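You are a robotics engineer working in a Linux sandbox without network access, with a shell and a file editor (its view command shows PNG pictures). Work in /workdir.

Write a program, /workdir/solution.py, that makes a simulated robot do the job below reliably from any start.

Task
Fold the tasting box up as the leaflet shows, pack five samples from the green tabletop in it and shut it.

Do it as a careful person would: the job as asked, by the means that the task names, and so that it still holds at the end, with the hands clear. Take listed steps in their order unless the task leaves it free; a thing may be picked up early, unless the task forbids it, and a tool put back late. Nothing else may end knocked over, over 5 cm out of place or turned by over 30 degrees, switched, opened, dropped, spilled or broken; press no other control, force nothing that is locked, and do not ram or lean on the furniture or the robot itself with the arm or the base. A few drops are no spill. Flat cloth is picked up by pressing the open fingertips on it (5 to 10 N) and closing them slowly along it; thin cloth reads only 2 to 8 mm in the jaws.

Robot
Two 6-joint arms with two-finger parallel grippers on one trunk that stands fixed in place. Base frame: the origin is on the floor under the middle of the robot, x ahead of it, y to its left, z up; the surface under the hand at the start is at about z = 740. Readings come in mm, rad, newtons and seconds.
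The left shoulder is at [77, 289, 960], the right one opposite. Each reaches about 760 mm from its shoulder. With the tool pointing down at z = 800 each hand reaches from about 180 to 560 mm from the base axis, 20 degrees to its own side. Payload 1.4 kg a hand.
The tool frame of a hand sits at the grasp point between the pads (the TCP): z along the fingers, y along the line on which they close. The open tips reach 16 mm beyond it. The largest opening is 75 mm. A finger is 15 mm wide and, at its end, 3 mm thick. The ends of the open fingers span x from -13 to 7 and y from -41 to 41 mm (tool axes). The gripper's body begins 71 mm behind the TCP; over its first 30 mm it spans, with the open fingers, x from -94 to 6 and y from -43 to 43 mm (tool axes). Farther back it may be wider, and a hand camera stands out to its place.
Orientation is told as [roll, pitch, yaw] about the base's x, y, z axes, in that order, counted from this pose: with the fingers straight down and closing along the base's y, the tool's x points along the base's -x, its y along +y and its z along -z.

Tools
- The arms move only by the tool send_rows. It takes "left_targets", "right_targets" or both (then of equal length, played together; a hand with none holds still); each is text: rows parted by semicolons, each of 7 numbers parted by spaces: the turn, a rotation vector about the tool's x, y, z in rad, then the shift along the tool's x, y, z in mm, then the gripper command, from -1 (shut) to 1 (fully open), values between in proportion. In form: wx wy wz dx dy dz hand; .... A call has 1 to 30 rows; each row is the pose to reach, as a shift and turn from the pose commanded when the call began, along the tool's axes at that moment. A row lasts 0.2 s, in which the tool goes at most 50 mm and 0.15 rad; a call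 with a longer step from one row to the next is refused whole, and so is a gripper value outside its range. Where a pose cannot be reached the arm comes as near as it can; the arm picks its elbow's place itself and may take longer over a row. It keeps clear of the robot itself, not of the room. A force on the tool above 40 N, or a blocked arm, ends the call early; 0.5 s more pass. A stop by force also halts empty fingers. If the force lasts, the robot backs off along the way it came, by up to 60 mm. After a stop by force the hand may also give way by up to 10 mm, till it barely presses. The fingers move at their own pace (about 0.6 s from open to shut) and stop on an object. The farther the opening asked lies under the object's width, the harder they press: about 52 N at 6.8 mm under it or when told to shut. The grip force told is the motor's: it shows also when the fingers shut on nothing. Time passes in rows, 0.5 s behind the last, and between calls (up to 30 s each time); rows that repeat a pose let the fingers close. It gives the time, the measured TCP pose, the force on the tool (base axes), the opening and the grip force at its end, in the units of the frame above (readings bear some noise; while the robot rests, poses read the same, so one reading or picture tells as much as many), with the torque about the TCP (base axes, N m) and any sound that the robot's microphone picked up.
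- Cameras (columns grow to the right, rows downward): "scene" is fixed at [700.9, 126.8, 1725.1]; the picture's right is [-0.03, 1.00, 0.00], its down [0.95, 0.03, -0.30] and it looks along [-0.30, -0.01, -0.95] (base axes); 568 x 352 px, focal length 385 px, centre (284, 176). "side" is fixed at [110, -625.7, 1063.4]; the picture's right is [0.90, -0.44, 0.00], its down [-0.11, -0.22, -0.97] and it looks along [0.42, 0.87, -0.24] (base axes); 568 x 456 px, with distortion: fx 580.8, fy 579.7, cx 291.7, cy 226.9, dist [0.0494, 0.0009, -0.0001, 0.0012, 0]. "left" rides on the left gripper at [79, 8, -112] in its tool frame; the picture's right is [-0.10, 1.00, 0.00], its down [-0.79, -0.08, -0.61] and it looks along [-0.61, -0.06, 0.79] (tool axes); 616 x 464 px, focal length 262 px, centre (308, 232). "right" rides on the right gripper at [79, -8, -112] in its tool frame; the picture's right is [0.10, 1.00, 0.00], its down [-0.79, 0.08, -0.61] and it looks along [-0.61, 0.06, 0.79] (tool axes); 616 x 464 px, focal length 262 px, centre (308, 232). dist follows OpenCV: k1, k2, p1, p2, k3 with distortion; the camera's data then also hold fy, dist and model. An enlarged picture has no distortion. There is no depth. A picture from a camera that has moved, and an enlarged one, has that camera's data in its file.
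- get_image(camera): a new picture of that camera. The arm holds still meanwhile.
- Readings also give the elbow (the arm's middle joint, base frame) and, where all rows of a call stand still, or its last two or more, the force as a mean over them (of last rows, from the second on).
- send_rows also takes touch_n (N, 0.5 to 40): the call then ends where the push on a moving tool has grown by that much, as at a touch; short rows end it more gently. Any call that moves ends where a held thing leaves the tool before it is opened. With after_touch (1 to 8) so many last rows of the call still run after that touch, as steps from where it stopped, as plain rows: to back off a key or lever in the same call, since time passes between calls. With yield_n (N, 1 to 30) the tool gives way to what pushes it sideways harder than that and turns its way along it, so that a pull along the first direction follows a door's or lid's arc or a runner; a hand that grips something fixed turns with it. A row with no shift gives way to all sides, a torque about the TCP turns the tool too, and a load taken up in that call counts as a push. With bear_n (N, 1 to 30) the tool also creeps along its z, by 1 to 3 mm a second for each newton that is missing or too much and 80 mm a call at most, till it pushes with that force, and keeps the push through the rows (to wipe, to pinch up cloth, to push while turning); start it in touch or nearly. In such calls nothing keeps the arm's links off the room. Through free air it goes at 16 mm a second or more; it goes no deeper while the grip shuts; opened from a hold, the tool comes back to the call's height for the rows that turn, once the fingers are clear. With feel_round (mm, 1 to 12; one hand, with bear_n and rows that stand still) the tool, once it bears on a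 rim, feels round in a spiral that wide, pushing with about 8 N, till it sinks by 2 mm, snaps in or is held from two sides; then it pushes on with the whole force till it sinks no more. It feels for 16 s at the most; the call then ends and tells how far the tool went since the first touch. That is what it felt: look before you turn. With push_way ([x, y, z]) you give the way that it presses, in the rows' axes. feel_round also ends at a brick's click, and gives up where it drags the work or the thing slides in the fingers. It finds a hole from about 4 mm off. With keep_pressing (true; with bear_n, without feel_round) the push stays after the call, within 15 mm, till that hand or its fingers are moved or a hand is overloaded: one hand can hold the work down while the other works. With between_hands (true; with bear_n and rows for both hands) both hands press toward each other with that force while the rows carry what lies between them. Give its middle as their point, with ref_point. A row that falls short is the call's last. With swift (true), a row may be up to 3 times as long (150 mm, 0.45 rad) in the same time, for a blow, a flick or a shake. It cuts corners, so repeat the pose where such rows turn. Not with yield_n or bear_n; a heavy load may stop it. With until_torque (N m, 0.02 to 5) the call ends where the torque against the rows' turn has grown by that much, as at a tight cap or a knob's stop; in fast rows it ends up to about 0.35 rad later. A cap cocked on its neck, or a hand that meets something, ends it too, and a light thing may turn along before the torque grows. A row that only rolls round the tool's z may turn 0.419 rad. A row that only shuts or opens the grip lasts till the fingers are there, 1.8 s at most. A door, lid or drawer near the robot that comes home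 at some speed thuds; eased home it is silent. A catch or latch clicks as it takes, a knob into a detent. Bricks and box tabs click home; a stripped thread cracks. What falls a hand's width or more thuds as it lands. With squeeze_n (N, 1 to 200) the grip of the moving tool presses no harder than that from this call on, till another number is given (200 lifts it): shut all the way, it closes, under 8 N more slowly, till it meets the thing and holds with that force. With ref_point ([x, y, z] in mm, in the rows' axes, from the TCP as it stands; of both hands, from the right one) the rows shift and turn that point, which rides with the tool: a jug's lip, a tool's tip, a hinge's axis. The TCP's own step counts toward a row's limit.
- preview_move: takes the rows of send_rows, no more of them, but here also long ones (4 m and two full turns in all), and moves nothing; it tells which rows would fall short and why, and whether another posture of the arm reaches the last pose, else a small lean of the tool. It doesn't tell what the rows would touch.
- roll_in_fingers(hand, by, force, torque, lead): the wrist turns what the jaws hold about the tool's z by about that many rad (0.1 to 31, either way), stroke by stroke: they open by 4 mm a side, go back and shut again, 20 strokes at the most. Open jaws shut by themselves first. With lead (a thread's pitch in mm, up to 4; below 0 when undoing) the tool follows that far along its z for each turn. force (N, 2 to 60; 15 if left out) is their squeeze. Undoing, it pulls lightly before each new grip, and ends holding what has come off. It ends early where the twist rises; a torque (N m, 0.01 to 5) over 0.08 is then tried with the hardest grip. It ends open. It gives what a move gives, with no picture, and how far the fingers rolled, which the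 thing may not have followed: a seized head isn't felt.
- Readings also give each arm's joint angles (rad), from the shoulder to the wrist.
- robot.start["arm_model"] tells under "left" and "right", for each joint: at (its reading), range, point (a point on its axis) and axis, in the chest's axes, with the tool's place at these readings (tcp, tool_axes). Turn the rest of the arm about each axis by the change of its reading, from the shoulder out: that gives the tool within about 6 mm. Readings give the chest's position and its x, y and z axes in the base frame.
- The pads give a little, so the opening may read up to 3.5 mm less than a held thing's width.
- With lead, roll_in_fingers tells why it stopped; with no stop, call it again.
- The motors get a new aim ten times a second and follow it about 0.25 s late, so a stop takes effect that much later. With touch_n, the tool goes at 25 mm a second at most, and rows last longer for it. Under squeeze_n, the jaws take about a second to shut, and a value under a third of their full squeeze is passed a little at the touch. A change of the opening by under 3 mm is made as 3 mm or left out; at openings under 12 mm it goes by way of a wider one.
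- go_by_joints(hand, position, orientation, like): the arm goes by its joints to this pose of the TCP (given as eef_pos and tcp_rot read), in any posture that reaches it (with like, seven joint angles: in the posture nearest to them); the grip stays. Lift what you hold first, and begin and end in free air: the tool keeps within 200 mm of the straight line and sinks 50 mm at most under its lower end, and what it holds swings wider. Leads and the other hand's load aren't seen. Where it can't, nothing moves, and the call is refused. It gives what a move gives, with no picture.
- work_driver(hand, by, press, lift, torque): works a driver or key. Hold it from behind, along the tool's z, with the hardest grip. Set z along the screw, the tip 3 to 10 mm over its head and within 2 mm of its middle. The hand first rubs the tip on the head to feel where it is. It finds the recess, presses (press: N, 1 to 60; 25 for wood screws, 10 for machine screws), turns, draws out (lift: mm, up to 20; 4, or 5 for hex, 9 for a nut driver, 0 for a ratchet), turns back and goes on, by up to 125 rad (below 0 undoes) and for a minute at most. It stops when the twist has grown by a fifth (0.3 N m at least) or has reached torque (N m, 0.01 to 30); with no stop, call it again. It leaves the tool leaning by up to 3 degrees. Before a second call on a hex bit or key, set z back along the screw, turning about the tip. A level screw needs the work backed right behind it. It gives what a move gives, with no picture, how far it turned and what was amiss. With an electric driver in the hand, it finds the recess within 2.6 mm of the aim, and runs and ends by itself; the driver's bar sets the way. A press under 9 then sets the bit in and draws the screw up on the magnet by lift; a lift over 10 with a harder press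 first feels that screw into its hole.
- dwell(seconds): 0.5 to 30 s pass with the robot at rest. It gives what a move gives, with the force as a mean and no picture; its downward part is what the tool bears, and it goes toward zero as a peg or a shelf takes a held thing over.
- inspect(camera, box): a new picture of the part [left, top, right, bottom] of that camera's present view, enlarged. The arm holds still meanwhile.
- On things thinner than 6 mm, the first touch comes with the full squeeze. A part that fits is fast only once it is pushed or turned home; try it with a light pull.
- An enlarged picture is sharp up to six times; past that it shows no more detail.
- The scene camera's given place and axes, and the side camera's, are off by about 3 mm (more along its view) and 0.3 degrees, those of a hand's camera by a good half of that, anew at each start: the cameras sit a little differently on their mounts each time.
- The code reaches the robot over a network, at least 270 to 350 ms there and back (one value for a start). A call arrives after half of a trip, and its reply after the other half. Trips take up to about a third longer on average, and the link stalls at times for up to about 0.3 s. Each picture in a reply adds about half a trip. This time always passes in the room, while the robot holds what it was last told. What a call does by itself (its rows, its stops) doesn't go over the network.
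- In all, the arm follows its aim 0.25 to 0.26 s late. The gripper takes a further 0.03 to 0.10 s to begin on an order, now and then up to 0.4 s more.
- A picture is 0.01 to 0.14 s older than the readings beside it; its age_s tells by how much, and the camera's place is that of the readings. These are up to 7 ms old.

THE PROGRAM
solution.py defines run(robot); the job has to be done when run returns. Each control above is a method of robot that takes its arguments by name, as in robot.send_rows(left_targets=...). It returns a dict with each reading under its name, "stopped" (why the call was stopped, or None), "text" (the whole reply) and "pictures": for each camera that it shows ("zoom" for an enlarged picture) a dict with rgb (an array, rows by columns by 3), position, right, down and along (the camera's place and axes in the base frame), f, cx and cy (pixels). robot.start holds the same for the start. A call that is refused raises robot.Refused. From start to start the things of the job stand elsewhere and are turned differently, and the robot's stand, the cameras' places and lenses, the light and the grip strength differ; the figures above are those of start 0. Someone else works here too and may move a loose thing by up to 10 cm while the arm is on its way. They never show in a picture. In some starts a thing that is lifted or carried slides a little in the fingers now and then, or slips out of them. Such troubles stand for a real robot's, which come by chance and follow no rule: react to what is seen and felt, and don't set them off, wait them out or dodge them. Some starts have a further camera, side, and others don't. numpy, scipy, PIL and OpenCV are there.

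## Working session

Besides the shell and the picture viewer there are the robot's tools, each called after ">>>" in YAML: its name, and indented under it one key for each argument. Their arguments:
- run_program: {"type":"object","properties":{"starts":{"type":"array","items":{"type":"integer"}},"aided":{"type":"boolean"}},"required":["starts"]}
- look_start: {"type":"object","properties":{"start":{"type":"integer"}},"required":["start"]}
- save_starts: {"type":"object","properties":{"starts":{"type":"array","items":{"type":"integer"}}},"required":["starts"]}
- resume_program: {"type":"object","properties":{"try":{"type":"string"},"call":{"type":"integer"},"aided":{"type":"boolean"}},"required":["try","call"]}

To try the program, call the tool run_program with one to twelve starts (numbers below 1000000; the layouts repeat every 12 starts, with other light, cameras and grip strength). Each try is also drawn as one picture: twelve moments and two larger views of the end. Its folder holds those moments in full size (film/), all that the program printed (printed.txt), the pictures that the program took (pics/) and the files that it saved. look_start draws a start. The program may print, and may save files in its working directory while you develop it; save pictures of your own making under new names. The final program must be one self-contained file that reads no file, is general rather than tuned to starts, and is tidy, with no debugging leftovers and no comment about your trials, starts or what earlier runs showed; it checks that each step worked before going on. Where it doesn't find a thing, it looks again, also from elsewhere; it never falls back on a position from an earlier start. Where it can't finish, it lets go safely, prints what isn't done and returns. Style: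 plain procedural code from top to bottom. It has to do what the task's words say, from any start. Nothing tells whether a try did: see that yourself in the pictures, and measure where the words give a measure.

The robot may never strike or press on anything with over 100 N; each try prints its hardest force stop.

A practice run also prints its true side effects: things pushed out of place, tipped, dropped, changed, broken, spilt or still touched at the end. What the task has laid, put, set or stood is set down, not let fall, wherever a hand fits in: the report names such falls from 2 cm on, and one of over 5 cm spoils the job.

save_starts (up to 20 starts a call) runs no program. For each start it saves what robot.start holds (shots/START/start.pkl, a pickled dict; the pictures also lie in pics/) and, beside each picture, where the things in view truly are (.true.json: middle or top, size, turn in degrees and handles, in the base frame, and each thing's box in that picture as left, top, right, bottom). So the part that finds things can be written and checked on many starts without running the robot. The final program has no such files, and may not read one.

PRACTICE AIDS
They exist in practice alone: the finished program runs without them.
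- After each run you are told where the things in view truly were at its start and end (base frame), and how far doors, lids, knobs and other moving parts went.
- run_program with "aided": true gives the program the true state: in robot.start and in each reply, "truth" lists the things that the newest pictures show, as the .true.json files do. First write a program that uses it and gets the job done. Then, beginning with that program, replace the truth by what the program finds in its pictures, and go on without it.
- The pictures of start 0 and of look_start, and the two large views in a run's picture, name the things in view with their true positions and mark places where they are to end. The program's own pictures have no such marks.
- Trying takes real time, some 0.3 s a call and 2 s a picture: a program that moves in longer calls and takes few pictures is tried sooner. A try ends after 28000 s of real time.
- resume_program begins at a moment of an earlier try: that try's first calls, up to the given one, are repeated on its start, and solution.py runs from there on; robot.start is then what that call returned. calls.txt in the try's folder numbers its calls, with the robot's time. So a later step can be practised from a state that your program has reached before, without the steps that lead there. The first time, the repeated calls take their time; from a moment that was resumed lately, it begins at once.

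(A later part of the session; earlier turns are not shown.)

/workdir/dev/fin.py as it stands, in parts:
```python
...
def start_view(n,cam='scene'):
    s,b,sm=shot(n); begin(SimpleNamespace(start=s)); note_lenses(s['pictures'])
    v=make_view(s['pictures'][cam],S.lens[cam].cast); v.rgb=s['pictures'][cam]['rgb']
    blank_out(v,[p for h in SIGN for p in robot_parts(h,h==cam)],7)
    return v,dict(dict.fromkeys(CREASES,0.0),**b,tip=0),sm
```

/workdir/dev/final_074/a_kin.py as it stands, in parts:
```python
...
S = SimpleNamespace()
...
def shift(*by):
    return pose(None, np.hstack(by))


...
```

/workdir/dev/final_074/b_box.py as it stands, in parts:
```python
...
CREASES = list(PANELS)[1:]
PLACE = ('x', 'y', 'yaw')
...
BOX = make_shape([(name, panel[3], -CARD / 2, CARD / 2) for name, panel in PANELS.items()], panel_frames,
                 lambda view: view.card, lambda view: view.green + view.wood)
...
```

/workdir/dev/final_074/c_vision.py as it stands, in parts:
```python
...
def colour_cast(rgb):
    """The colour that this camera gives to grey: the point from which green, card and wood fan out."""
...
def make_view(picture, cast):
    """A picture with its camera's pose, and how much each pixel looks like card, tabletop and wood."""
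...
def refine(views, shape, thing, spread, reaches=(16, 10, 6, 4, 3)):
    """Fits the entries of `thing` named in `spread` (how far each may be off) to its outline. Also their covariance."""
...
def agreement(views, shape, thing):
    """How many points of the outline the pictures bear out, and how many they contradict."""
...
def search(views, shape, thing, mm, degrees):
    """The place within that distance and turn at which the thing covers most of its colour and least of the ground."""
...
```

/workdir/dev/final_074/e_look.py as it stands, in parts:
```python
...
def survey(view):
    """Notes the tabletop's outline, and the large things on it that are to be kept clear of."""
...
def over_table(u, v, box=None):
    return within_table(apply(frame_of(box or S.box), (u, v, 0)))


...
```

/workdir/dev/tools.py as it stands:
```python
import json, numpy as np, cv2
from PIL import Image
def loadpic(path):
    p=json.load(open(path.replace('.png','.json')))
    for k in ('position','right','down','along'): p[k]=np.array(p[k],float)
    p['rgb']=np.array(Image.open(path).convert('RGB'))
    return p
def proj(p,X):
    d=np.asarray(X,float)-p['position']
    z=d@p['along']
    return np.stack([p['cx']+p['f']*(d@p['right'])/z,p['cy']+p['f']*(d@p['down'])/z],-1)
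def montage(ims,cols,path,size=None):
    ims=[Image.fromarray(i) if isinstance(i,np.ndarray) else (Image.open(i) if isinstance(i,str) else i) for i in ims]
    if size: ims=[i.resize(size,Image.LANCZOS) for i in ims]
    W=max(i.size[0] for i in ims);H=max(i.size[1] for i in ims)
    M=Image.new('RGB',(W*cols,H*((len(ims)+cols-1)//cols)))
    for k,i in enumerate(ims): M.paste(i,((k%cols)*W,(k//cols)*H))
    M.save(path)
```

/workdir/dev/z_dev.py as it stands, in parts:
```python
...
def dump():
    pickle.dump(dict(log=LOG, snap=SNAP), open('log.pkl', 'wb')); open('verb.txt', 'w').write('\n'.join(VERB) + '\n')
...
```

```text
truly, at the start (base frame, mm): tasting box middle [448.0, 135.0, 741.0], turned 7.0 degrees; sample middle [459.0, -127.0, 751.0], turned -95.0 degrees; tasting box inside top [448.0, 137.0, 743.0], turned 7.0 degrees; sample middle [586.0, -145.0, 751.0], turned -96.0 degrees; sample middle [337.0, -111.0, 751.0], turned -96.0 degrees; sample middle [277.0, -69.0, 751.0], turned -82.0 degrees; sample middle [523.0, -116.0, 751.0], turned -88.0 degrees; tasting box left side middle [327.0, 120.0, 741.0], turned to -0.0 degrees (shut 90.0, open 0.0); tasting box left back ear middle [314.0, 221.0, 741.0], turned to 0.0 degrees (shut 90.0, open 0.0); tasting box left front ear middle [340.0, 18.0, 741.0], turned to -0.0 degrees (shut 90.0, open 0.0); tasting box back wall middle [435.0, 237.0, 741.0], turned to 0.0 degrees (shut 90.0, open 0.0); tasting box front wall middle [461.0, 34.0, 741.0], turned to -0.0 degrees (shut 90.0, open 0.0); tasting box left lid wing middle [312.0, 322.0, 741.0], turned to 0.0 degrees (shut 90.0, open 0.0); tasting box wall top middle [464.0, 5.0, 741.0], turned to 0.0 degrees (shut 90.0, open 0.0); tasting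 box inner wall middle [468.0, -23.0, 741.0], turned to 0.0 degrees (shut 90.0, open 0.0); tasting box lid middle [423.0, 333.0, 741.0], turned to 0.0 degrees (shut 90.0, open 0.0)
truly, at the end (base frame, mm): tasting box middle [430.0, 54.0, 741.0], turned -3.0 degrees; sample middle [498.0, 55.0, 754.0], turned -88.0 degrees; tasting box inside top [430.0, 56.0, 743.0], turned -3.0 degrees; sample middle [471.0, 52.0, 754.0], turned -86.0 degrees; sample middle [441.0, 54.0, 754.0], turned -88.0 degrees; sample middle [415.0, 59.0, 754.0], turned -85.0 degrees; sample middle [377.0, 59.0, 754.0], turned -91.0 degrees; salver middle [400.0, -298.0, 750.0], turned -90.0 degrees; tasting box left back ear middle [365.0, 131.0, 767.0], turned to 89.4 degrees (shut 90.0, open 0.0); tasting box back wall middle [433.0, 132.0, 767.0], turned to 87.4 degrees (shut 90.0, open 0.0)
truly, parts that move: tasting box left side turns from 90 (shut) to 0 (open) degrees: -0 at the start, -0 to 134.6 on the way, 89.5 at the end; tasting box left back ear turns from 90 (shut) to 0 (open) degrees: 0 at the start, -0.9 to 148.4 on the way, 89.4 at the end; tasting box left front ear turns from 90 (shut) to 0 (open) degrees: -0 at the start, -1 to 146.3 on the way, 89.6 at the end; tasting box back wall turns from 90 (shut) to 0 (open) degrees: 0 at the start, -1.3 to 90.5 on the way, 87.4 at the end; tasting box front wall turns from 90 (shut) to 0 (open) degrees: -0 at the start, -2 to 90.5 on the way, 89.5 at the end; tasting box left lid wing turns from 90 (shut) to 0 (open) degrees: 0 at the start, 0 to 149.3 on the way, 88.1 at the end; tasting box wall top turns from 90 (shut) to 0 (open) degrees: 0 at the start, -0.1 to 98.5 on the way, 80.4 at the end; tasting box inner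 wall turns from 90 (shut) to 0 (open) degrees: 0 at the start, 0 to 109.9 on the way, 98.7 at the end
folding the flap: the card was missed; looking again
The box is folded, packed and shut.

start 1010: the program ran to its end; ended at 1088 s after 407 calls; force stops 0; side effects: none; picture: runs/076_start1010/film.png
truly, at the start (base frame, mm): tasting box middle [327.0, 119.0, 741.0], turned 11.0 degrees; sample middle [339.0, -158.0, 751.0], turned -73.0 degrees; tasting box inside top [326.0, 121.0, 743.0], turned 11.0 degrees; sample middle [242.0, -139.0, 751.0], turned -70.0 degrees; sample middle [460.0, -127.0, 751.0], turned -93.0 degrees; sample middle [410.0, -180.0, 751.0], turned -86.0 degrees; sample middle [515.0, -108.0, 751.0], turned -90.0 degrees; tasting box inner wall middle [358.0, -37.0, 741.0], turned to 0.0 degrees (shut 90.0, open 0.0); tasting box back wall middle [306.0, 219.0, 741.0], turned to 0.0 degrees (shut 90.0, open 0.0); tasting box wall top middle [353.0, -9.0, 741.0], turned to 0.0 degrees (shut 90.0, open 0.0); tasting box front wall middle [347.0, 19.0, 741.0], turned to -0.0 degrees (shut 90.0, open 0.0); tasting box left side middle [207.0, 95.0, 741.0], turned to -0.0 degrees (shut 90.0, open 0.0); tasting box left front ear middle [227.0, -6.0, 741.0], turned to -0.0 degrees (shut 90.0, open 0.0); tasting box right side middle [446.0, 143.0, 741.0], turned to -0.0 degrees (shut 90.0, open 0.0); tasting box left back ear middle [187.0, 195.0, 741.0], turned to 0.0 degrees (shut 90.0, open 0.0); tasting box right back ear middle [426.0, 243.0, 741.0], turned to 0.0 degrees (shut 90.0, open 0.0)
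truly, at the end (base frame, mm): tasting box middle [421.0, 87.0, 741.0], turned -1.0 degrees; sample middle [489.0, 86.0, 754.0], turned -83.0 degrees; tasting box inside top [421.0, 89.0, 743.0], turned -1.0 degrees; sample middle [458.0, 88.0, 754.0], turned -87.0 degrees; sample middle [433.0, 87.0, 754.0], turned -85.0 degrees; sample middle [404.0, 87.0, 754.0], turned -85.0 degrees; sample middle [368.0, 87.0, 754.0], turned -89.0 degrees; salver middle [350.0, -348.0, 750.0], turned -90.0 degrees; tasting box left back ear middle [354.0, 161.0, 767.0], turned to 89.5 degrees (shut 90.0, open 0.0); tasting box back wall middle [422.0, 165.0, 767.0], turned to 87.5 degrees (shut 90.0, open 0.0); tasting box right back ear middle [490.0, 160.0, 767.0], turned to 89.6 degrees (shut 90.0, open 0.0); tasting box left lid wing middle [329.0, 92.0, 774.0], turned to 88.5 degrees (shut 90.0, open 0.0); tasting box left side middle [324.0, 88.0, 767.0], turned to 89.2 degrees (shut 90.0, open 0.0); tasting box lid middle [421.0, 94.0, 793.0], turned to 92.1 degrees (shut 90.0, open 0.0)
truly, parts that move: tasting box inner wall turns from 90 (shut) to 0 (open) degrees: 0 at the start, 0 to 110.1 on the way, 98.5 at the end; tasting box back wall turns from 90 (shut) to 0 (open) degrees: 0 at the start, -1.3 to 90.5 on the way, 87.5 at the end; tasting box wall top turns from 90 (shut) to 0 (open) degrees: 0 at the start, -0.1 to 98.5 on the way, 80.9 at the end; tasting box front wall turns from 90 (shut) to 0 (open) degrees: -0 at the start, -2.4 to 90.5 on the way, 89.5 at the end; tasting box left side turns from 90 (shut) to 0 (open) degrees: -0 at the start, -0 to 134.2 on the way, 89.2 at the end; tasting box left front ear turns from 90 (shut) to 0 (open) degrees: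 -0 at the start, -1.2 to 146.8 on the way, 89.6 at the end; tasting box right side turns from 90 (shut) to 0 (open) degrees: -0 at the start, -0 to 133.3 on the way, 88.7 at the end; tasting box left back ear turns from 90 (shut) to 0 (open) degrees: 0 at the start, -0.7 to 148.5 on the way, 89.5 at the end
packing the samples: the sample is not where it was; looking again
The box is folded, packed and shut.

start 1011: the program ran to its end; ended at 1320 s after 522 calls; force stops 0; side effects: none; picture: runs/076_start1011/film.png
truly, at the start (base frame, mm): tasting box middle [504.0, 191.0, 741.0], turned 16.0 degrees; sample middle [406.0, -59.0, 751.0], turned -86.0 degrees; tasting box inside top [504.0, 193.0, 743.0], turned 16.0 degrees; sample middle [486.0, -72.0, 751.0], turned -96.0 degrees; sample middle [719.0, 3.0, 751.0], turned -88.0 degrees; sample middle [596.0, -65.0, 751.0], turned -109.0 degrees; sample middle [535.0, -68.0, 751.0], turned -94.0 degrees; tasting box left back ear middle [359.0, 255.0, 741.0], turned to 0.0 degrees (shut 90.0, open 0.0); tasting box left side middle [387.0, 157.0, 741.0], turned to -0.0 degrees (shut 90.0, open 0.0); tasting box left lid wing middle [342.0, 355.0, 741.0], turned to 0.0 degrees (shut 90.0, open 0.0); tasting box left front ear middle [415.0, 59.0, 741.0], turned to -0.0 degrees (shut 90.0, open 0.0); tasting box back wall middle [476.0, 289.0, 741.0], turned to 0.0 degrees (shut 90.0, open 0.0); tasting box lid middle [450.0, 383.0, 741.0], turned to 0.0 degrees (shut 90.0, open 0.0); tasting box front wall middle [533.0, 93.0, 741.0], turned to -0.0 degrees (shut 90.0, open 0.0); tasting box wall top middle [540.0, 65.0, 741.0], turned to 0.0 degrees (shut 90.0, open 0.0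); tasting box inner wall middle [548.0, 38.0, 741.0], turned to 0.0 degrees (shut 90.0, open 0.0)
truly, at the end (base frame, mm): tasting box middle [424.0, 109.0, 741.0], turned 1.0 degrees; sample middle [461.0, 110.0, 754.0], turned -88.0 degrees; tasting box inside top [424.0, 111.0, 743.0], turned 1.0 degrees; sample middle [491.0, 115.0, 754.0], turned -86.0 degrees; sample middle [432.0, 111.0, 754.0], turned -82.0 degrees; sample middle [405.0, 114.0, 754.0], turned -80.0 degrees; sample middle [369.0, 109.0, 754.0], turned -88.0 degrees; tasting box left back ear middle [354.0, 181.0, 767.0], turned to 89.4 degrees (shut 90.0, open 0.0); tasting box back wall middle [422.0, 187.0, 767.0], turned to 87.4 degrees (shut 90.0, open 0.0); salver middle [500.0, -248.0, 750.0], turned -90.0 degrees; tasting box right back ear middle [491.0, 184.0, 767.0], turned to 89.4 degrees (shut 90.0, open 0.0); tasting box left lid wing middle [331.0, 111.0, 774.0], turned to 88.2 degrees (shut 90.0, open 0.0); tasting box left side middle [327.0, 107.0, 767.0], turned to 89.3 degrees (shut 90.0, open 0.0); tasting box lid middle [424.0, 116.0, 793.0], turned to 91.8 degrees (shut 90.0, open 0.0)
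truly, parts that move: tasting box left back ear turns from 90 (shut) to 0 (open) degrees: 0 at the start, -0.6 to 147.9 on the way, 89.4 at the end; tasting box left side turns from 90 (shut) to 0 (open) degrees: -0 at the start, -0 to 126.6 on the way, 89.3 at the end; tasting box left lid wing turns from 90 (shut) to 0 (open) degrees: 0 at the start, 0 to 149 on the way, 88.2 at the end; tasting box left front ear turns from 90 (shut) to 0 (open) degrees: -0 at the start, -0.9 to 146.6 on the way, 89.6 at the end; tasting box back wall turns from 90 (shut) to 0 (open) degrees: 0 at the start, -1.3 to 90.5 on the way, 87.4 at the end; tasting box lid turns from 90 (shut) to 0 (open) degrees: 0 at the start, -7.5 to 91.8 on the way, 91.8 at the end; tasting box front wall turns from 90 (shut) to 0 (open) degrees: -0 at the start, -1.5 to 90.5 on the way, 89.5 at the end; tasting box wall top turns from 90 (shut) to 0 (open) degrees: 0 at the start, -0.1 to 97.5 on the way, 80.9 at the end
The box is folded, packed and shut.
```

```bash
cd /workdir && cp solution.py solution_076.py && cp -r dev/final dev/final_076; ls runs/076_start1001 runs/076_start1001/film runs/076_start1001/pics | head -90; tail -45 runs/076_start1001/calls.txt | cut -c1-160
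```

```text
runs/076_start1001:
calls.txt
film
film.png
pics
printed.txt
solution.py

runs/076_start1001/film:
00_0s.png
01_19s.png
02_51s.png
03_69s.png
04_82s.png
05_103s.png
06_138s.png
07_167s.png
08_199s.png
09_239s.png
10_302s.png
11_348s.png

runs/076_start1001/pics:
000_left.json
000_left.png
000_right.json
000_right.png
000_scene.json
000_scene.png
000_side.json
000_side.png
002_scene.json
002_scene.png
003_zoom.json
003_zoom.png
006_left.json
006_left.png
008_left.json
008_left.png
011_left.json
011_left.png
013_left.json
013_left.png
016_left.json
016_left.png
018_left.json
018_left.png
021_left.json
021_left.png
023_left.json
023_left.png
026_left.json
026_left.png
028_left.json
028_left.png
032_left.json
032_left.png
034_left.json
034_left.png
037_left.json
037_left.png
041_left.json
041_left.png
044_scene.json
044_scene.png
045_zoom.json
045_zoom.png
048_right.json
048_right.png
050_right.json
050_right.png
053_right.json
053_right.png
056_right.json
056_right.png
059_right.json
059_right.png
061_right.json
061_right.png
064_right.json
064_right.png
066_right.json
066_right.png
069_right.json
069_right.png
071_right.json
071_right.png
074_right.json
074_right.png
076_right.json
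98 241.4 s send_rows
99 243.9 s send_rows
100 247.9 s send_rows
101 248.2 s get_image
102 248.7 s inspect
103 252.4 s send_rows
104 254.8 s send_rows
105 257.3 s send_rows
106 259.4 s send_rows
107 261.4 s send_rows
108 263.4 s send_rows
109 267.5 s send_rows
110 267.8 s get_image
111 268.3 s inspect
112 271.9 s send_rows
113 274.3 s send_rows
114 276.7 s send_rows
115 280.1 s send_rows
116 280.5 s get_image
117 281.0 s inspect
118 285.7 s send_rows
119 291.6 s send_rows
120 302.4 s dwell
121 306.0 s send_rows
122 306.3 s get_image
123 306.8 s inspect
124 311.8 s send_rows
125 316.1 s send_rows
126 319.1 s send_rows
127 320.2 s go_by_joints
128 321.6 s send_rows
129 321.9 s get_image
130 322.4 s inspect
131 326.2 s send_rows
132 326.5 s get_image
133 327.0 s inspect
134 334.2 s send_rows
135 334.5 s get_image
136 335.0 s inspect
137 335.6 s inspect
138 339.8 s send_rows
139 344.6 s send_rows
140 345.6 s go_by_joints
141 347.1 s send_rows
142 347.4 s inspect
```

View /workdir/runs/076_start1001/film.png

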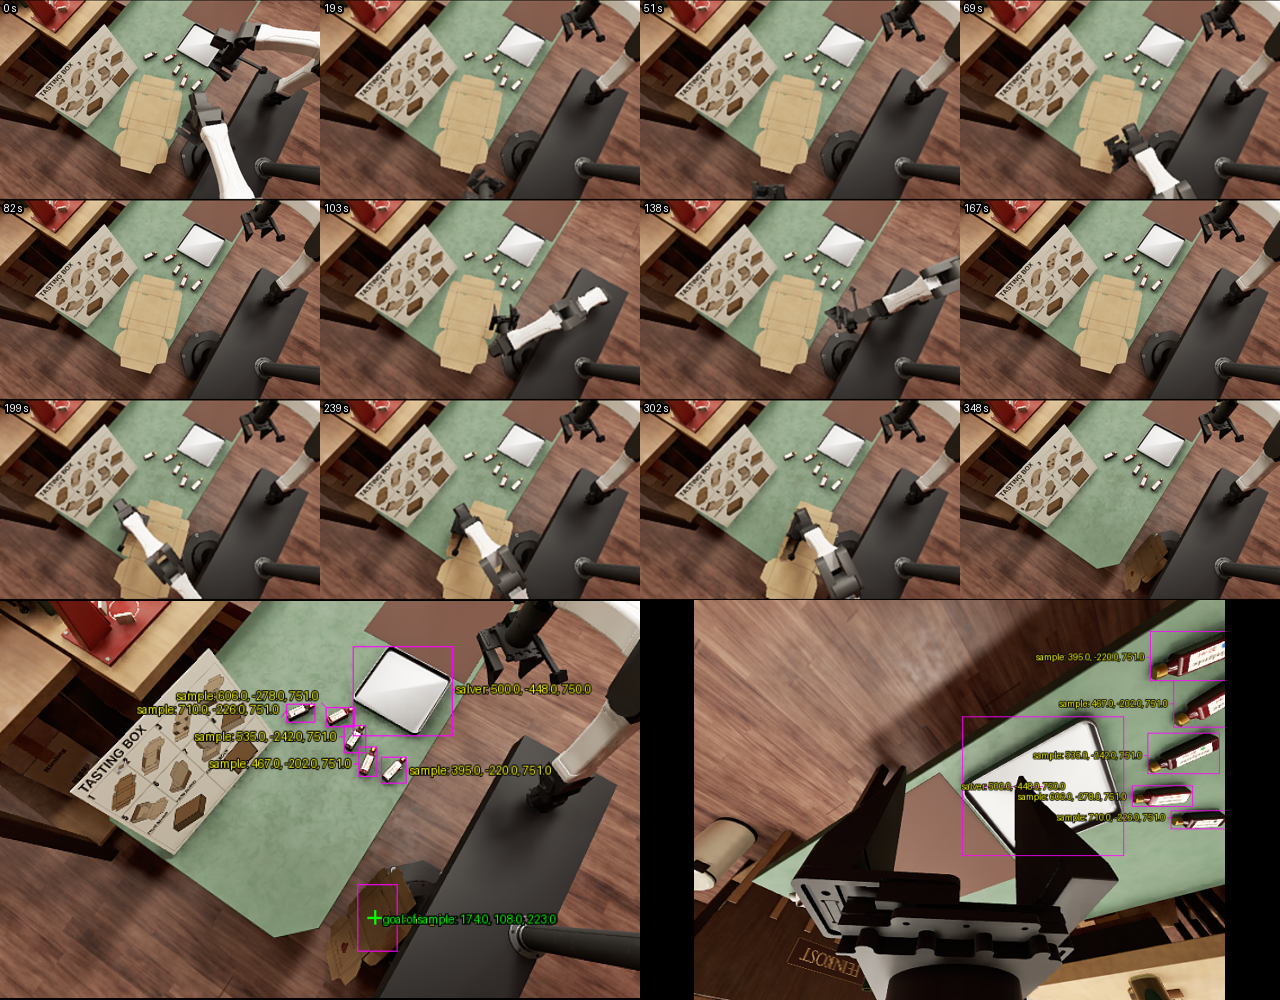

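```bash
cd /workdir && ls runs/076_start1001/pics | grep png | tail -24 | tr '\n' ' '; cat > dev/mp.py <<'EOF'
import cv2,numpy as np,sys,glob
run=sys.argv[1]; ims=[]
for n in sys.argv[2:]:
    f=glob.glob(f'/workdir/runs/{run}/pics/{int(n):03d}_*.png')[0]; I=cv2.resize(cv2.imread(f),(420,290))
    cv2.putText(I,n,(5,20),0,.6,(0,255,255),2); ims.append(I)
while len(ims)%4: ims.append(ims[0]*0)
cv2.imwrite('/tmp/m.png',np.vstack([np.hstack(ims[i:i+4]) for i in range(0,len(ims),4)]))
EOF
python3 dev/mp.py 076_start1001 102 111 117 123 130 133 136 137 116 122 129 132; sed -n 80,98p runs/076_start1001/calls.txt
```

```text
095_left.png 096_zoom.png 098_left.png 099_zoom.png 106_left.png 107_zoom.png 117_left.png 118_zoom.png 127_left.png 128_zoom.png 138_left.png 139_zoom.png 144_left.png 145_zoom.png 152_left.png 153_zoom.png 160_left.png 161_zoom.png 163_left.png 164_zoom.png 166_left.png 167_zoom.png 168_zoom.png 174_zoom.png 80 201.1 s send_rows
81 203.6 s send_rows
82 207.4 s send_rows
83 207.7 s get_image
84 208.2 s inspect
85 212.1 s send_rows
86 214.4 s send_rows
87 216.9 s send_rows
88 218.9 s send_rows
89 220.9 s send_rows
90 222.9 s send_rows
91 227.0 s send_rows
92 227.3 s get_image
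93 227.8 s inspect
94 231.4 s send_rows
95 233.8 s send_rows
96 237.4 s send_rows
97 239.4 s send_rows
98 241.4 s send_rowsTraceback (most recent call last):
  File "/workdir/dev/mp.py", line 4, in <module>
    f=glob.glob(f'/workdir/runs/{run}/pics/{int(n):03d}_*.png')[0]; I=cv2.resize(cv2.imread(f),(420,290))
      ~~~~~~~~~~~~~~~~~~~~~~~~~~~~~~~~~~~~~~~~~~~~~~~~~~~~~~~~~^^^
IndexError: list index out of range
```

View /tmp/m.png

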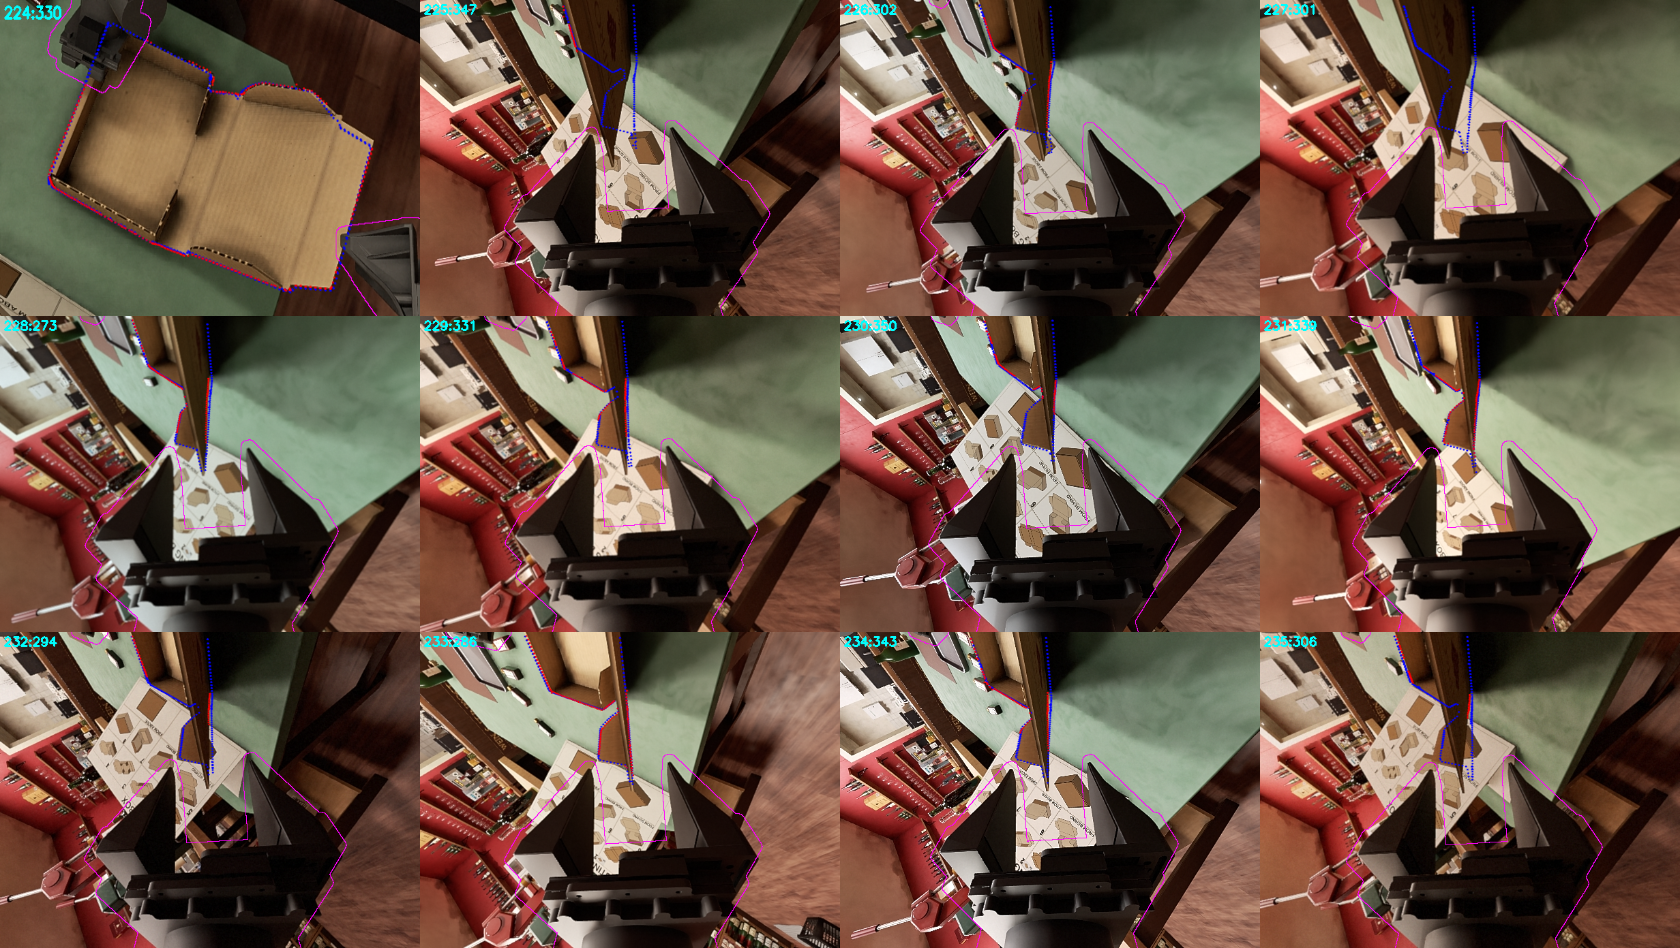

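```bash
cd /workdir && python3 dev/mp.py 076_start1001 96 99 107 118 128 139 145 153 161 164 167 168 144 152 160 163; sed -n 68,80p runs/076_start1001/calls.txt
```

```text
68 175.7 s send_rows
69 176.0 s get_image
70 176.5 s inspect
71 183.7 s send_rows
72 187.7 s send_rows
73 188.0 s get_image
74 188.5 s inspect
75 191.9 s send_rows
76 192.2 s get_image
77 192.7 s inspect
78 196.2 s send_rows
79 198.7 s send_rows
80 201.1 s send_rows
```

View /tmp/m.png

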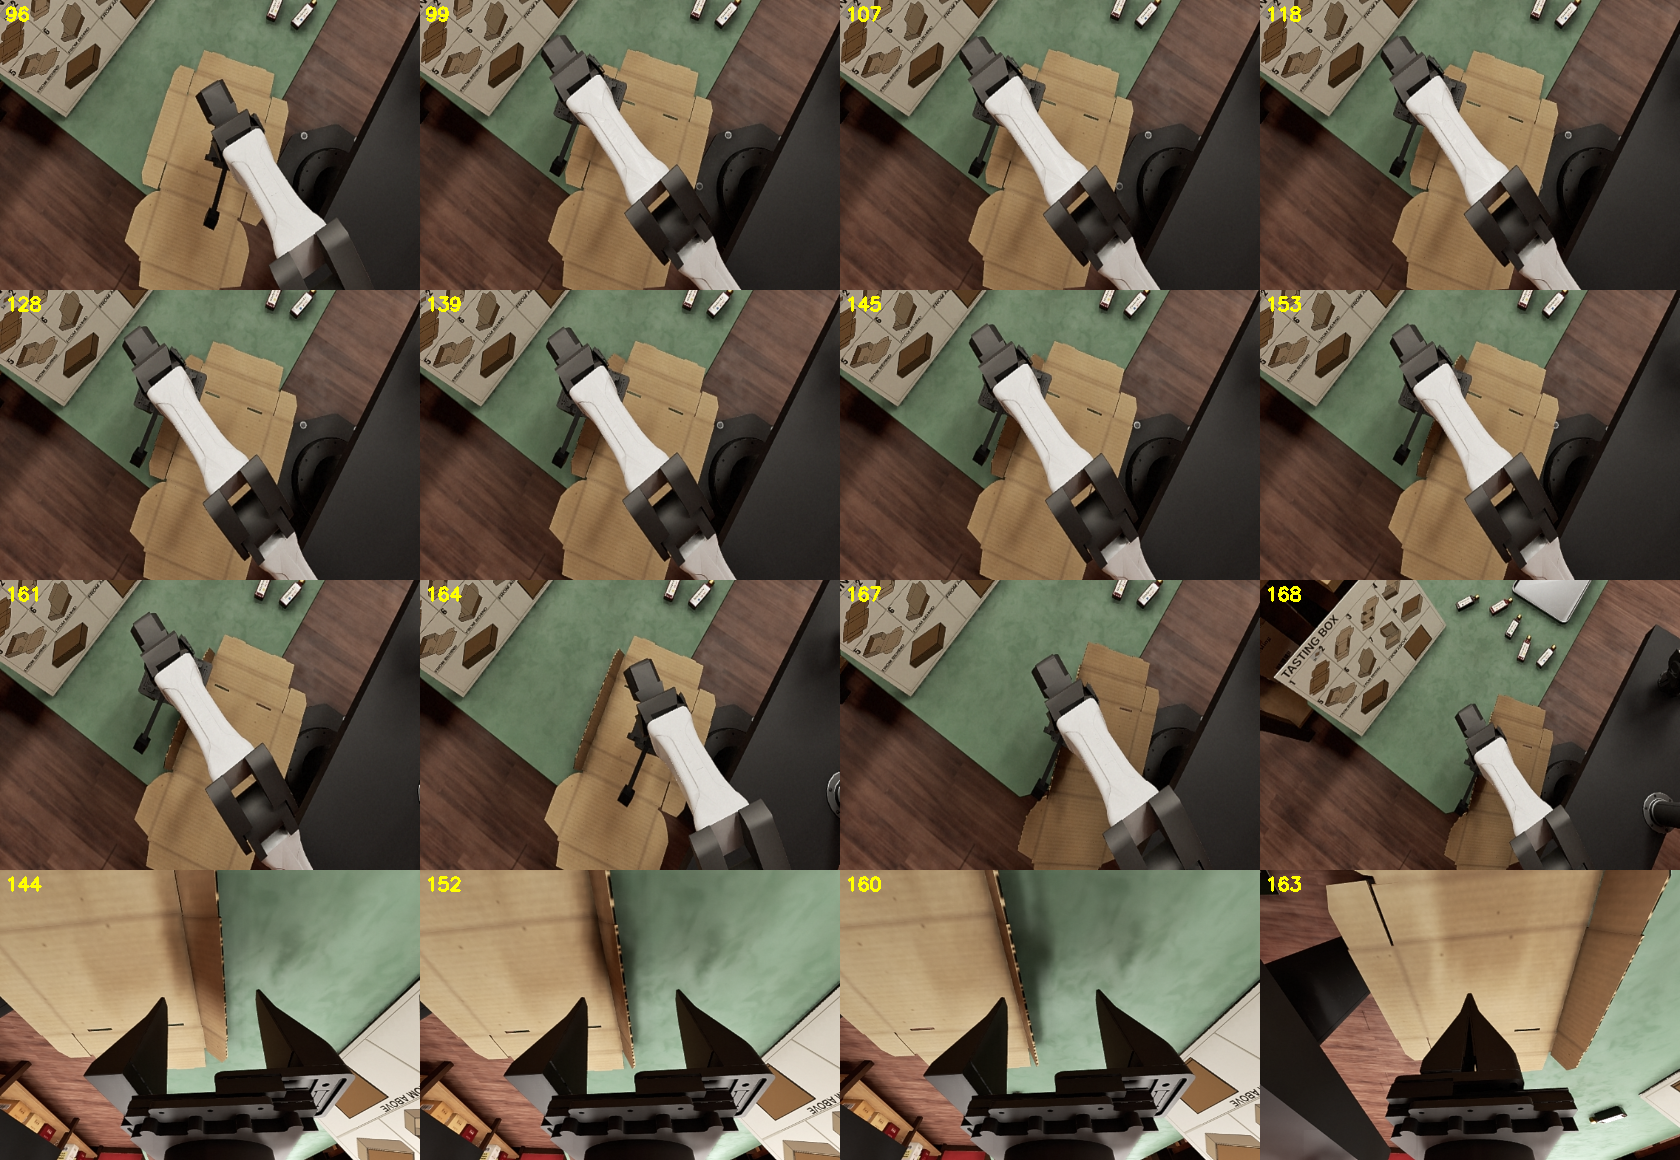

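```bash
cd /workdir && cat > dev/t_1001.py <<'EOF'
exec(open('/workdir/dev/fin.py').read())
D='/workdir/runs/076_start1001/pics/'
def pic(n):
    f=glob.glob(D+'%03d_*.png'%n)[0]; j=json.load(open(f[:-3]+'json')); j['rgb']=cv2.imread(f)[...,::-1].copy(); return j
print({k:v for k,v in pic(44).items() if k!='rgb'})
EOF
python3 dev/t_1001.py; cat runs/076_start1001/pics/153_zoom.json
```

```text
{'position': [364.0, 195.0, 1722.7], 'right': [-0.837, -0.5471, 0.0], 'down': [-0.5254, 0.8038, -0.279], 'along': [0.1526, -0.2335, -0.9603], 'f': 335.0, 'cx': 284.0, 'cy': 176.0, 'age_s': 0.022}
{"position": [364.0, 195.0, 1722.7], "right": [-0.837, -0.5471, 0.0], "down": [-0.5254, 0.8038, -0.279], "along": [0.1526, -0.2335, -0.9603], "f": 556.2, "cx": 290.6, "cy": 59.8, "age_s": 0.032}
```

```bash
cd /workdir && python3 - <<'EOF'
import cv2,numpy as np,glob
ims=[]
for s in [1000]+list(range(1002,1012)):
    f=sorted(glob.glob(f'runs/076_start{s}/pics/*_zoom.png'))[-1]; I=cv2.resize(cv2.imread(f),(420,290))
    cv2.putText(I,str(s),(5,20),0,.6,(0,255,255),2); ims.append(I)
while len(ims)%4: ims.append(ims[0]*0)
cv2.imwrite('/tmp/m2.png',np.vstack([np.hstack(ims[i:i+4]) for i in range(0,len(ims),4)]))
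EOF
```

```text
(no output)
```

View /tmp/m2.png

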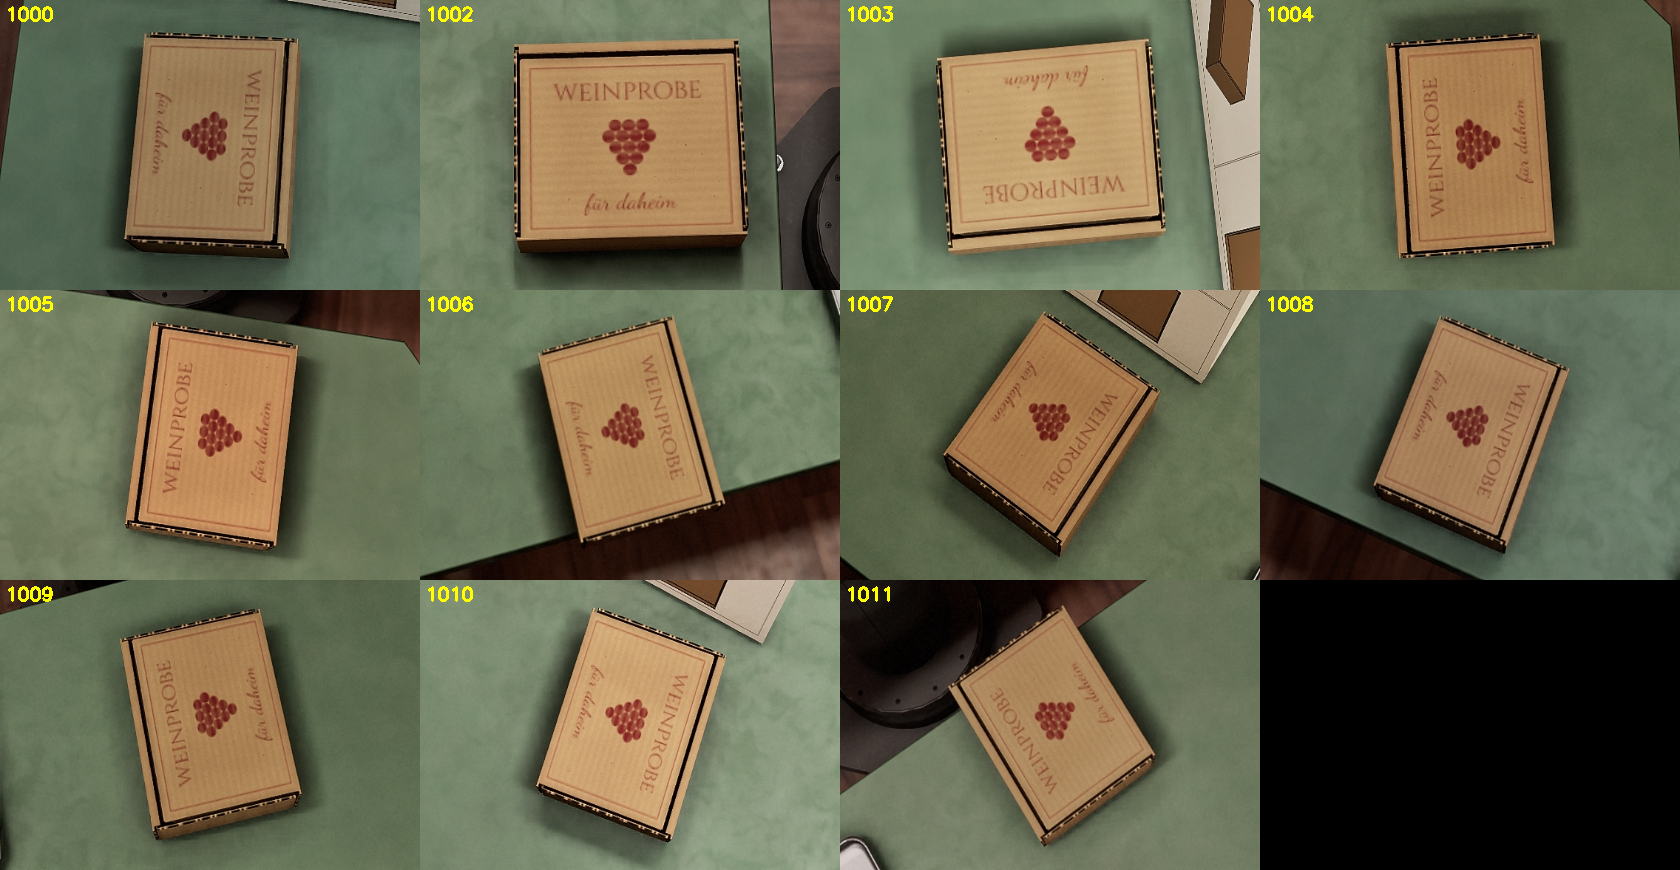

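```bash
cd /workdir && cat > dev/t_1001.py <<'EOF'
exec(open('/workdir/dev/fin.py').read())
D='/workdir/runs/076_start1001/pics/'
def pic(n):
    f=glob.glob(D+'%03d_*.png'%n)[0]; j=json.load(open(f[:-3]+'json')); j['rgb']=cv2.imread(f)[...,::-1].copy(); return j
start_view(5)
p=pic(44); cast=colour_cast(p['rgb']); v=make_view(p,cast)
box=dict(dict.fromkeys(CREASES,0.0),x=530,y=31,yaw=20,tip=0)
box=refine([make_view(pic(45),cast)],BOX,box,dict(x=8,y=8,z=15,yaw=2),(8,4,3))[0]; dz=box.pop('z')
v.camera=shift(0,0,-dz)@v.camera; S.box=box; survey(v); S.doubt=('far side',); S.samples=[]
print('table',S.table[:,0].round()[(S.table[:,0,1]>100)&(S.table[:,0,0]<700)].tolist())
b={**box,'x':425,'y':160}
for n,a in ((96,0),(99,0),(107,10),(118,25),(128,30),(139,40),(145,45),(153,70),(161,75),(164,75)):
    w=make_view(pic(n),cast); w.camera=shift(0,0,-dz)@w.camera; b['far side']=a
    b=search([w],BOX,b,40,9); b=refine([w],BOX,b,dict(x=12,y=12,yaw=5),(16,10,6,4))[0]
    print(n,[round(b[k]) for k in PLACE],'cog %.0f'%over_table(0,65,b),'press',[round(over_table(u,v_,b)) for u,v_ in ((-20,35),(0,25),(20,15),(40,0),(55,-15))],agreement([w],BOX,b))
pickle.dump((b,S.table,S.fixtures),open('/tmp/b1001.pkl','wb'))
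EOF
python3 dev/t_1001.py; grep -h "place.*x=" /tmp/d1 /tmp/d2 | head; for s in 224 225 226 227 228 229 230 231 232 233 234 235; do echo -n "$s: "; awk '/==== .* raise_sides/,/==== .* turn_ears_in/' runs/074_start$s/verb.txt | grep -E "look l|STOP|place" | sed -E 's/.*STOP.*/STOP/; s/.*place.*/PLACE/; s/.*look l moved ([0-9]+):.* x=([0-9]+) .*/\2(\1)/' | tr '\n' ' '; echo; done
```

```text
table [[427.0, 312.0], [342.0, 227.0]]
96 [424, 135, 16] cog 64 press [53, 75, 97, 120, 139] (425, 2)
99 [424, 135, 15] cog 65 press [53, 75, 97, 120, 139] (323, 18)
107 [423, 135, 15] cog 63 press [52, 74, 96, 119, 138] (325, 15)
118 [412, 132, 15] cog 53 press [42, 64, 86, 109, 127] (318, 16)
128 [404, 129, 14] cog 46 press [34, 56, 78, 101, 119] (314, 16)
139 [397, 124, 13] cog 40 press [27, 49, 71, 94, 112] (302, 21)
145 [393, 122, 12] cog 37 press [24, 46, 67, 90, 108] (295, 11)
153 [386, 119, 12] cog 31 press [18, 39, 61, 83, 101] (269, 15)
161 [362, 112, 11] cog 8 press [-6, 16, 37, 60, 77] (252, 21)
164 [363, 112, 11] cog 8 press [-6, 16, 37, 60, 77] (313, 4)
 217 place ns=80 fs=80 x=395 y=160 yaw=0 room 40
 407 place front=90 top=83 inner=97 ns=90 nfe=90 nbe=80 fs=90 ffe=90 fbe=80 x=420 y=120 yaw=55 room 62
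 485 place front=90 top=83 inner=97 back=41 lid=2 ns=90 nfe=90 nbe=80 fs=90 ffe=90 fbe=80 fw=88 x=435 y=115 yaw=60 room 56
 529 place front=90 top=83 inner=97 back=41 lid=2 ns=90 nfe=90 nbe=80 nw=88 fs=90 ffe=90 fbe=80 fw=88 x=420 y=80 yaw=0 room 61
 106 place ns=80 x=395 y=160 yaw=0 room 81
 220 place ns=80 fs=80 x=395 y=160 yaw=0 room 81
 401 place front=90 top=83 inner=97 ns=90 nfe=90 nbe=80 fs=90 ffe=90 fbe=80 x=420 y=120 yaw=55 room 112
 479 place front=90 top=83 inner=97 back=41 lid=2 ns=90 nfe=90 nbe=80 fs=90 ffe=90 fbe=80 fw=88 x=435 y=115 yaw=60 room 101
 523 place front=90 top=83 inner=97 back=41 lid=2 ns=90 nfe=90 nbe=80 nw=88 fs=90 ffe=90 fbe=80 fw=88 x=420 y=80 yaw=0 room 108
   5 place x=425 y=160 yaw=20 room 126
224: PLACE 472(0) 401(11) 402(1) 402(0) 398(4) 382(16) 375(7) 369(6) 366(3) 364(2) 357(7) 355(2) PLACE 354(0) 407(3) 407(0) 405(3) 410(5) 410(1) 413(3) STOP 413(0) 413(1) 417(4) 416(1) 
225: 451(0) 448(4) 449(1) 454(8) 460(7) 465(6) 475(10) 479(5) 483(4) 485(2) 485(1) PLACE 485(0) 398(7) 398(0) 394(4) 388(6) 372(15) 363(9) 355(9) 346(9) 342(4) 334(8) 334(1) 
226: PLACE 503(0) 423(9) 424(0) 426(2) 418(8) 408(10) 401(7) 397(5) 394(3) 383(11) 381(2) PLACE 380(1) 442(5) 441(0) 442(1) 444(3) 448(3) 448(0) 450(2) 
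227: 407(0) STOP 408(1) 396(13) 388(9) 380(9) 377(4) 369(8) 369(2) 369(0) 369(2) 372(3) 376(5) 382(7) 383(2) 386(4) 385(1) 
228: 413(1) 415(2) 391(24) 381(10) 372(9) 371(1) 361(10) 360(2) PLACE 360(0) 392(3) 392(0) 395(3) 400(6) 402(2) 401(1) 
229: 447(0) 447(1) 451(4) 456(5) 462(7) PLACE 462(1) 404(10) 404(0) 411(8) 412(2) STOP 446(35) 446(0) 446(0) PLACE 446(0) 397(3) 398(1) 397(2) 385(12) 382(3) 378(5) 375(3) 370(6) 371(2) 
230: 336(0) 338(2) 340(2) 343(2) 344(1) 344(1) 343(2) 337(6) 325(13) 309(16) 304(5) 295(9) 288(8) 277(11) 275(2) 267(8) 265(2) PLACE 265(0) 394(2) 394(0) 394(1) 399(5) 401(2) 401(1) 407(6) 407(0) 
231: 508(0) 507(2) 510(4) 513(3) 515(3) 520(6) PLACE 520(0) 427(3) 427(1) 427(1) 416(12) 404(12) 397(7) STOP 396(1) 390(8) 388(2) 382(7) 381(3) PLACE 381(0) 442(4) 442(0) 446(4) 450(4) 451(1) 
232: PLACE 337(0) STOP 345(1) 346(2) 337(10) 330(8) 322(8) 315(8) 314(2) PLACE 314(0) 389(6) 390(0) 389(1) 395(6) 401(6) 400(0) 403(3) 
233: PLACE 523(0) 417(9) 417(0) 417(1) 405(12) 398(7) 391(8) 387(4) 380(7) 381(2) PLACE 381(0) 432(4) 432(0) 437(5) 441(5) 443(2) 
234: 485(0) 481(5) 487(6) 486(2) 489(3) 490(1) 494(4) 500(6) STOP 519(19) PLACE 519(0) 408(13) 408(0) 412(4) 411(1) 412(1) 415(3) 414(1) 410(3) 399(12) 394(5) 391(3) 385(6) 382(3) 377(5) 
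235: 349(0) 348(0) 343(5) 336(8) 329(7) 326(3) 325(1) 318(8) 317(1) PLACE 318(0) 394(1) 394(0) 393(1) 397(4) 400(2) 405(5) 405(1) 408(3) 407(1) 
```

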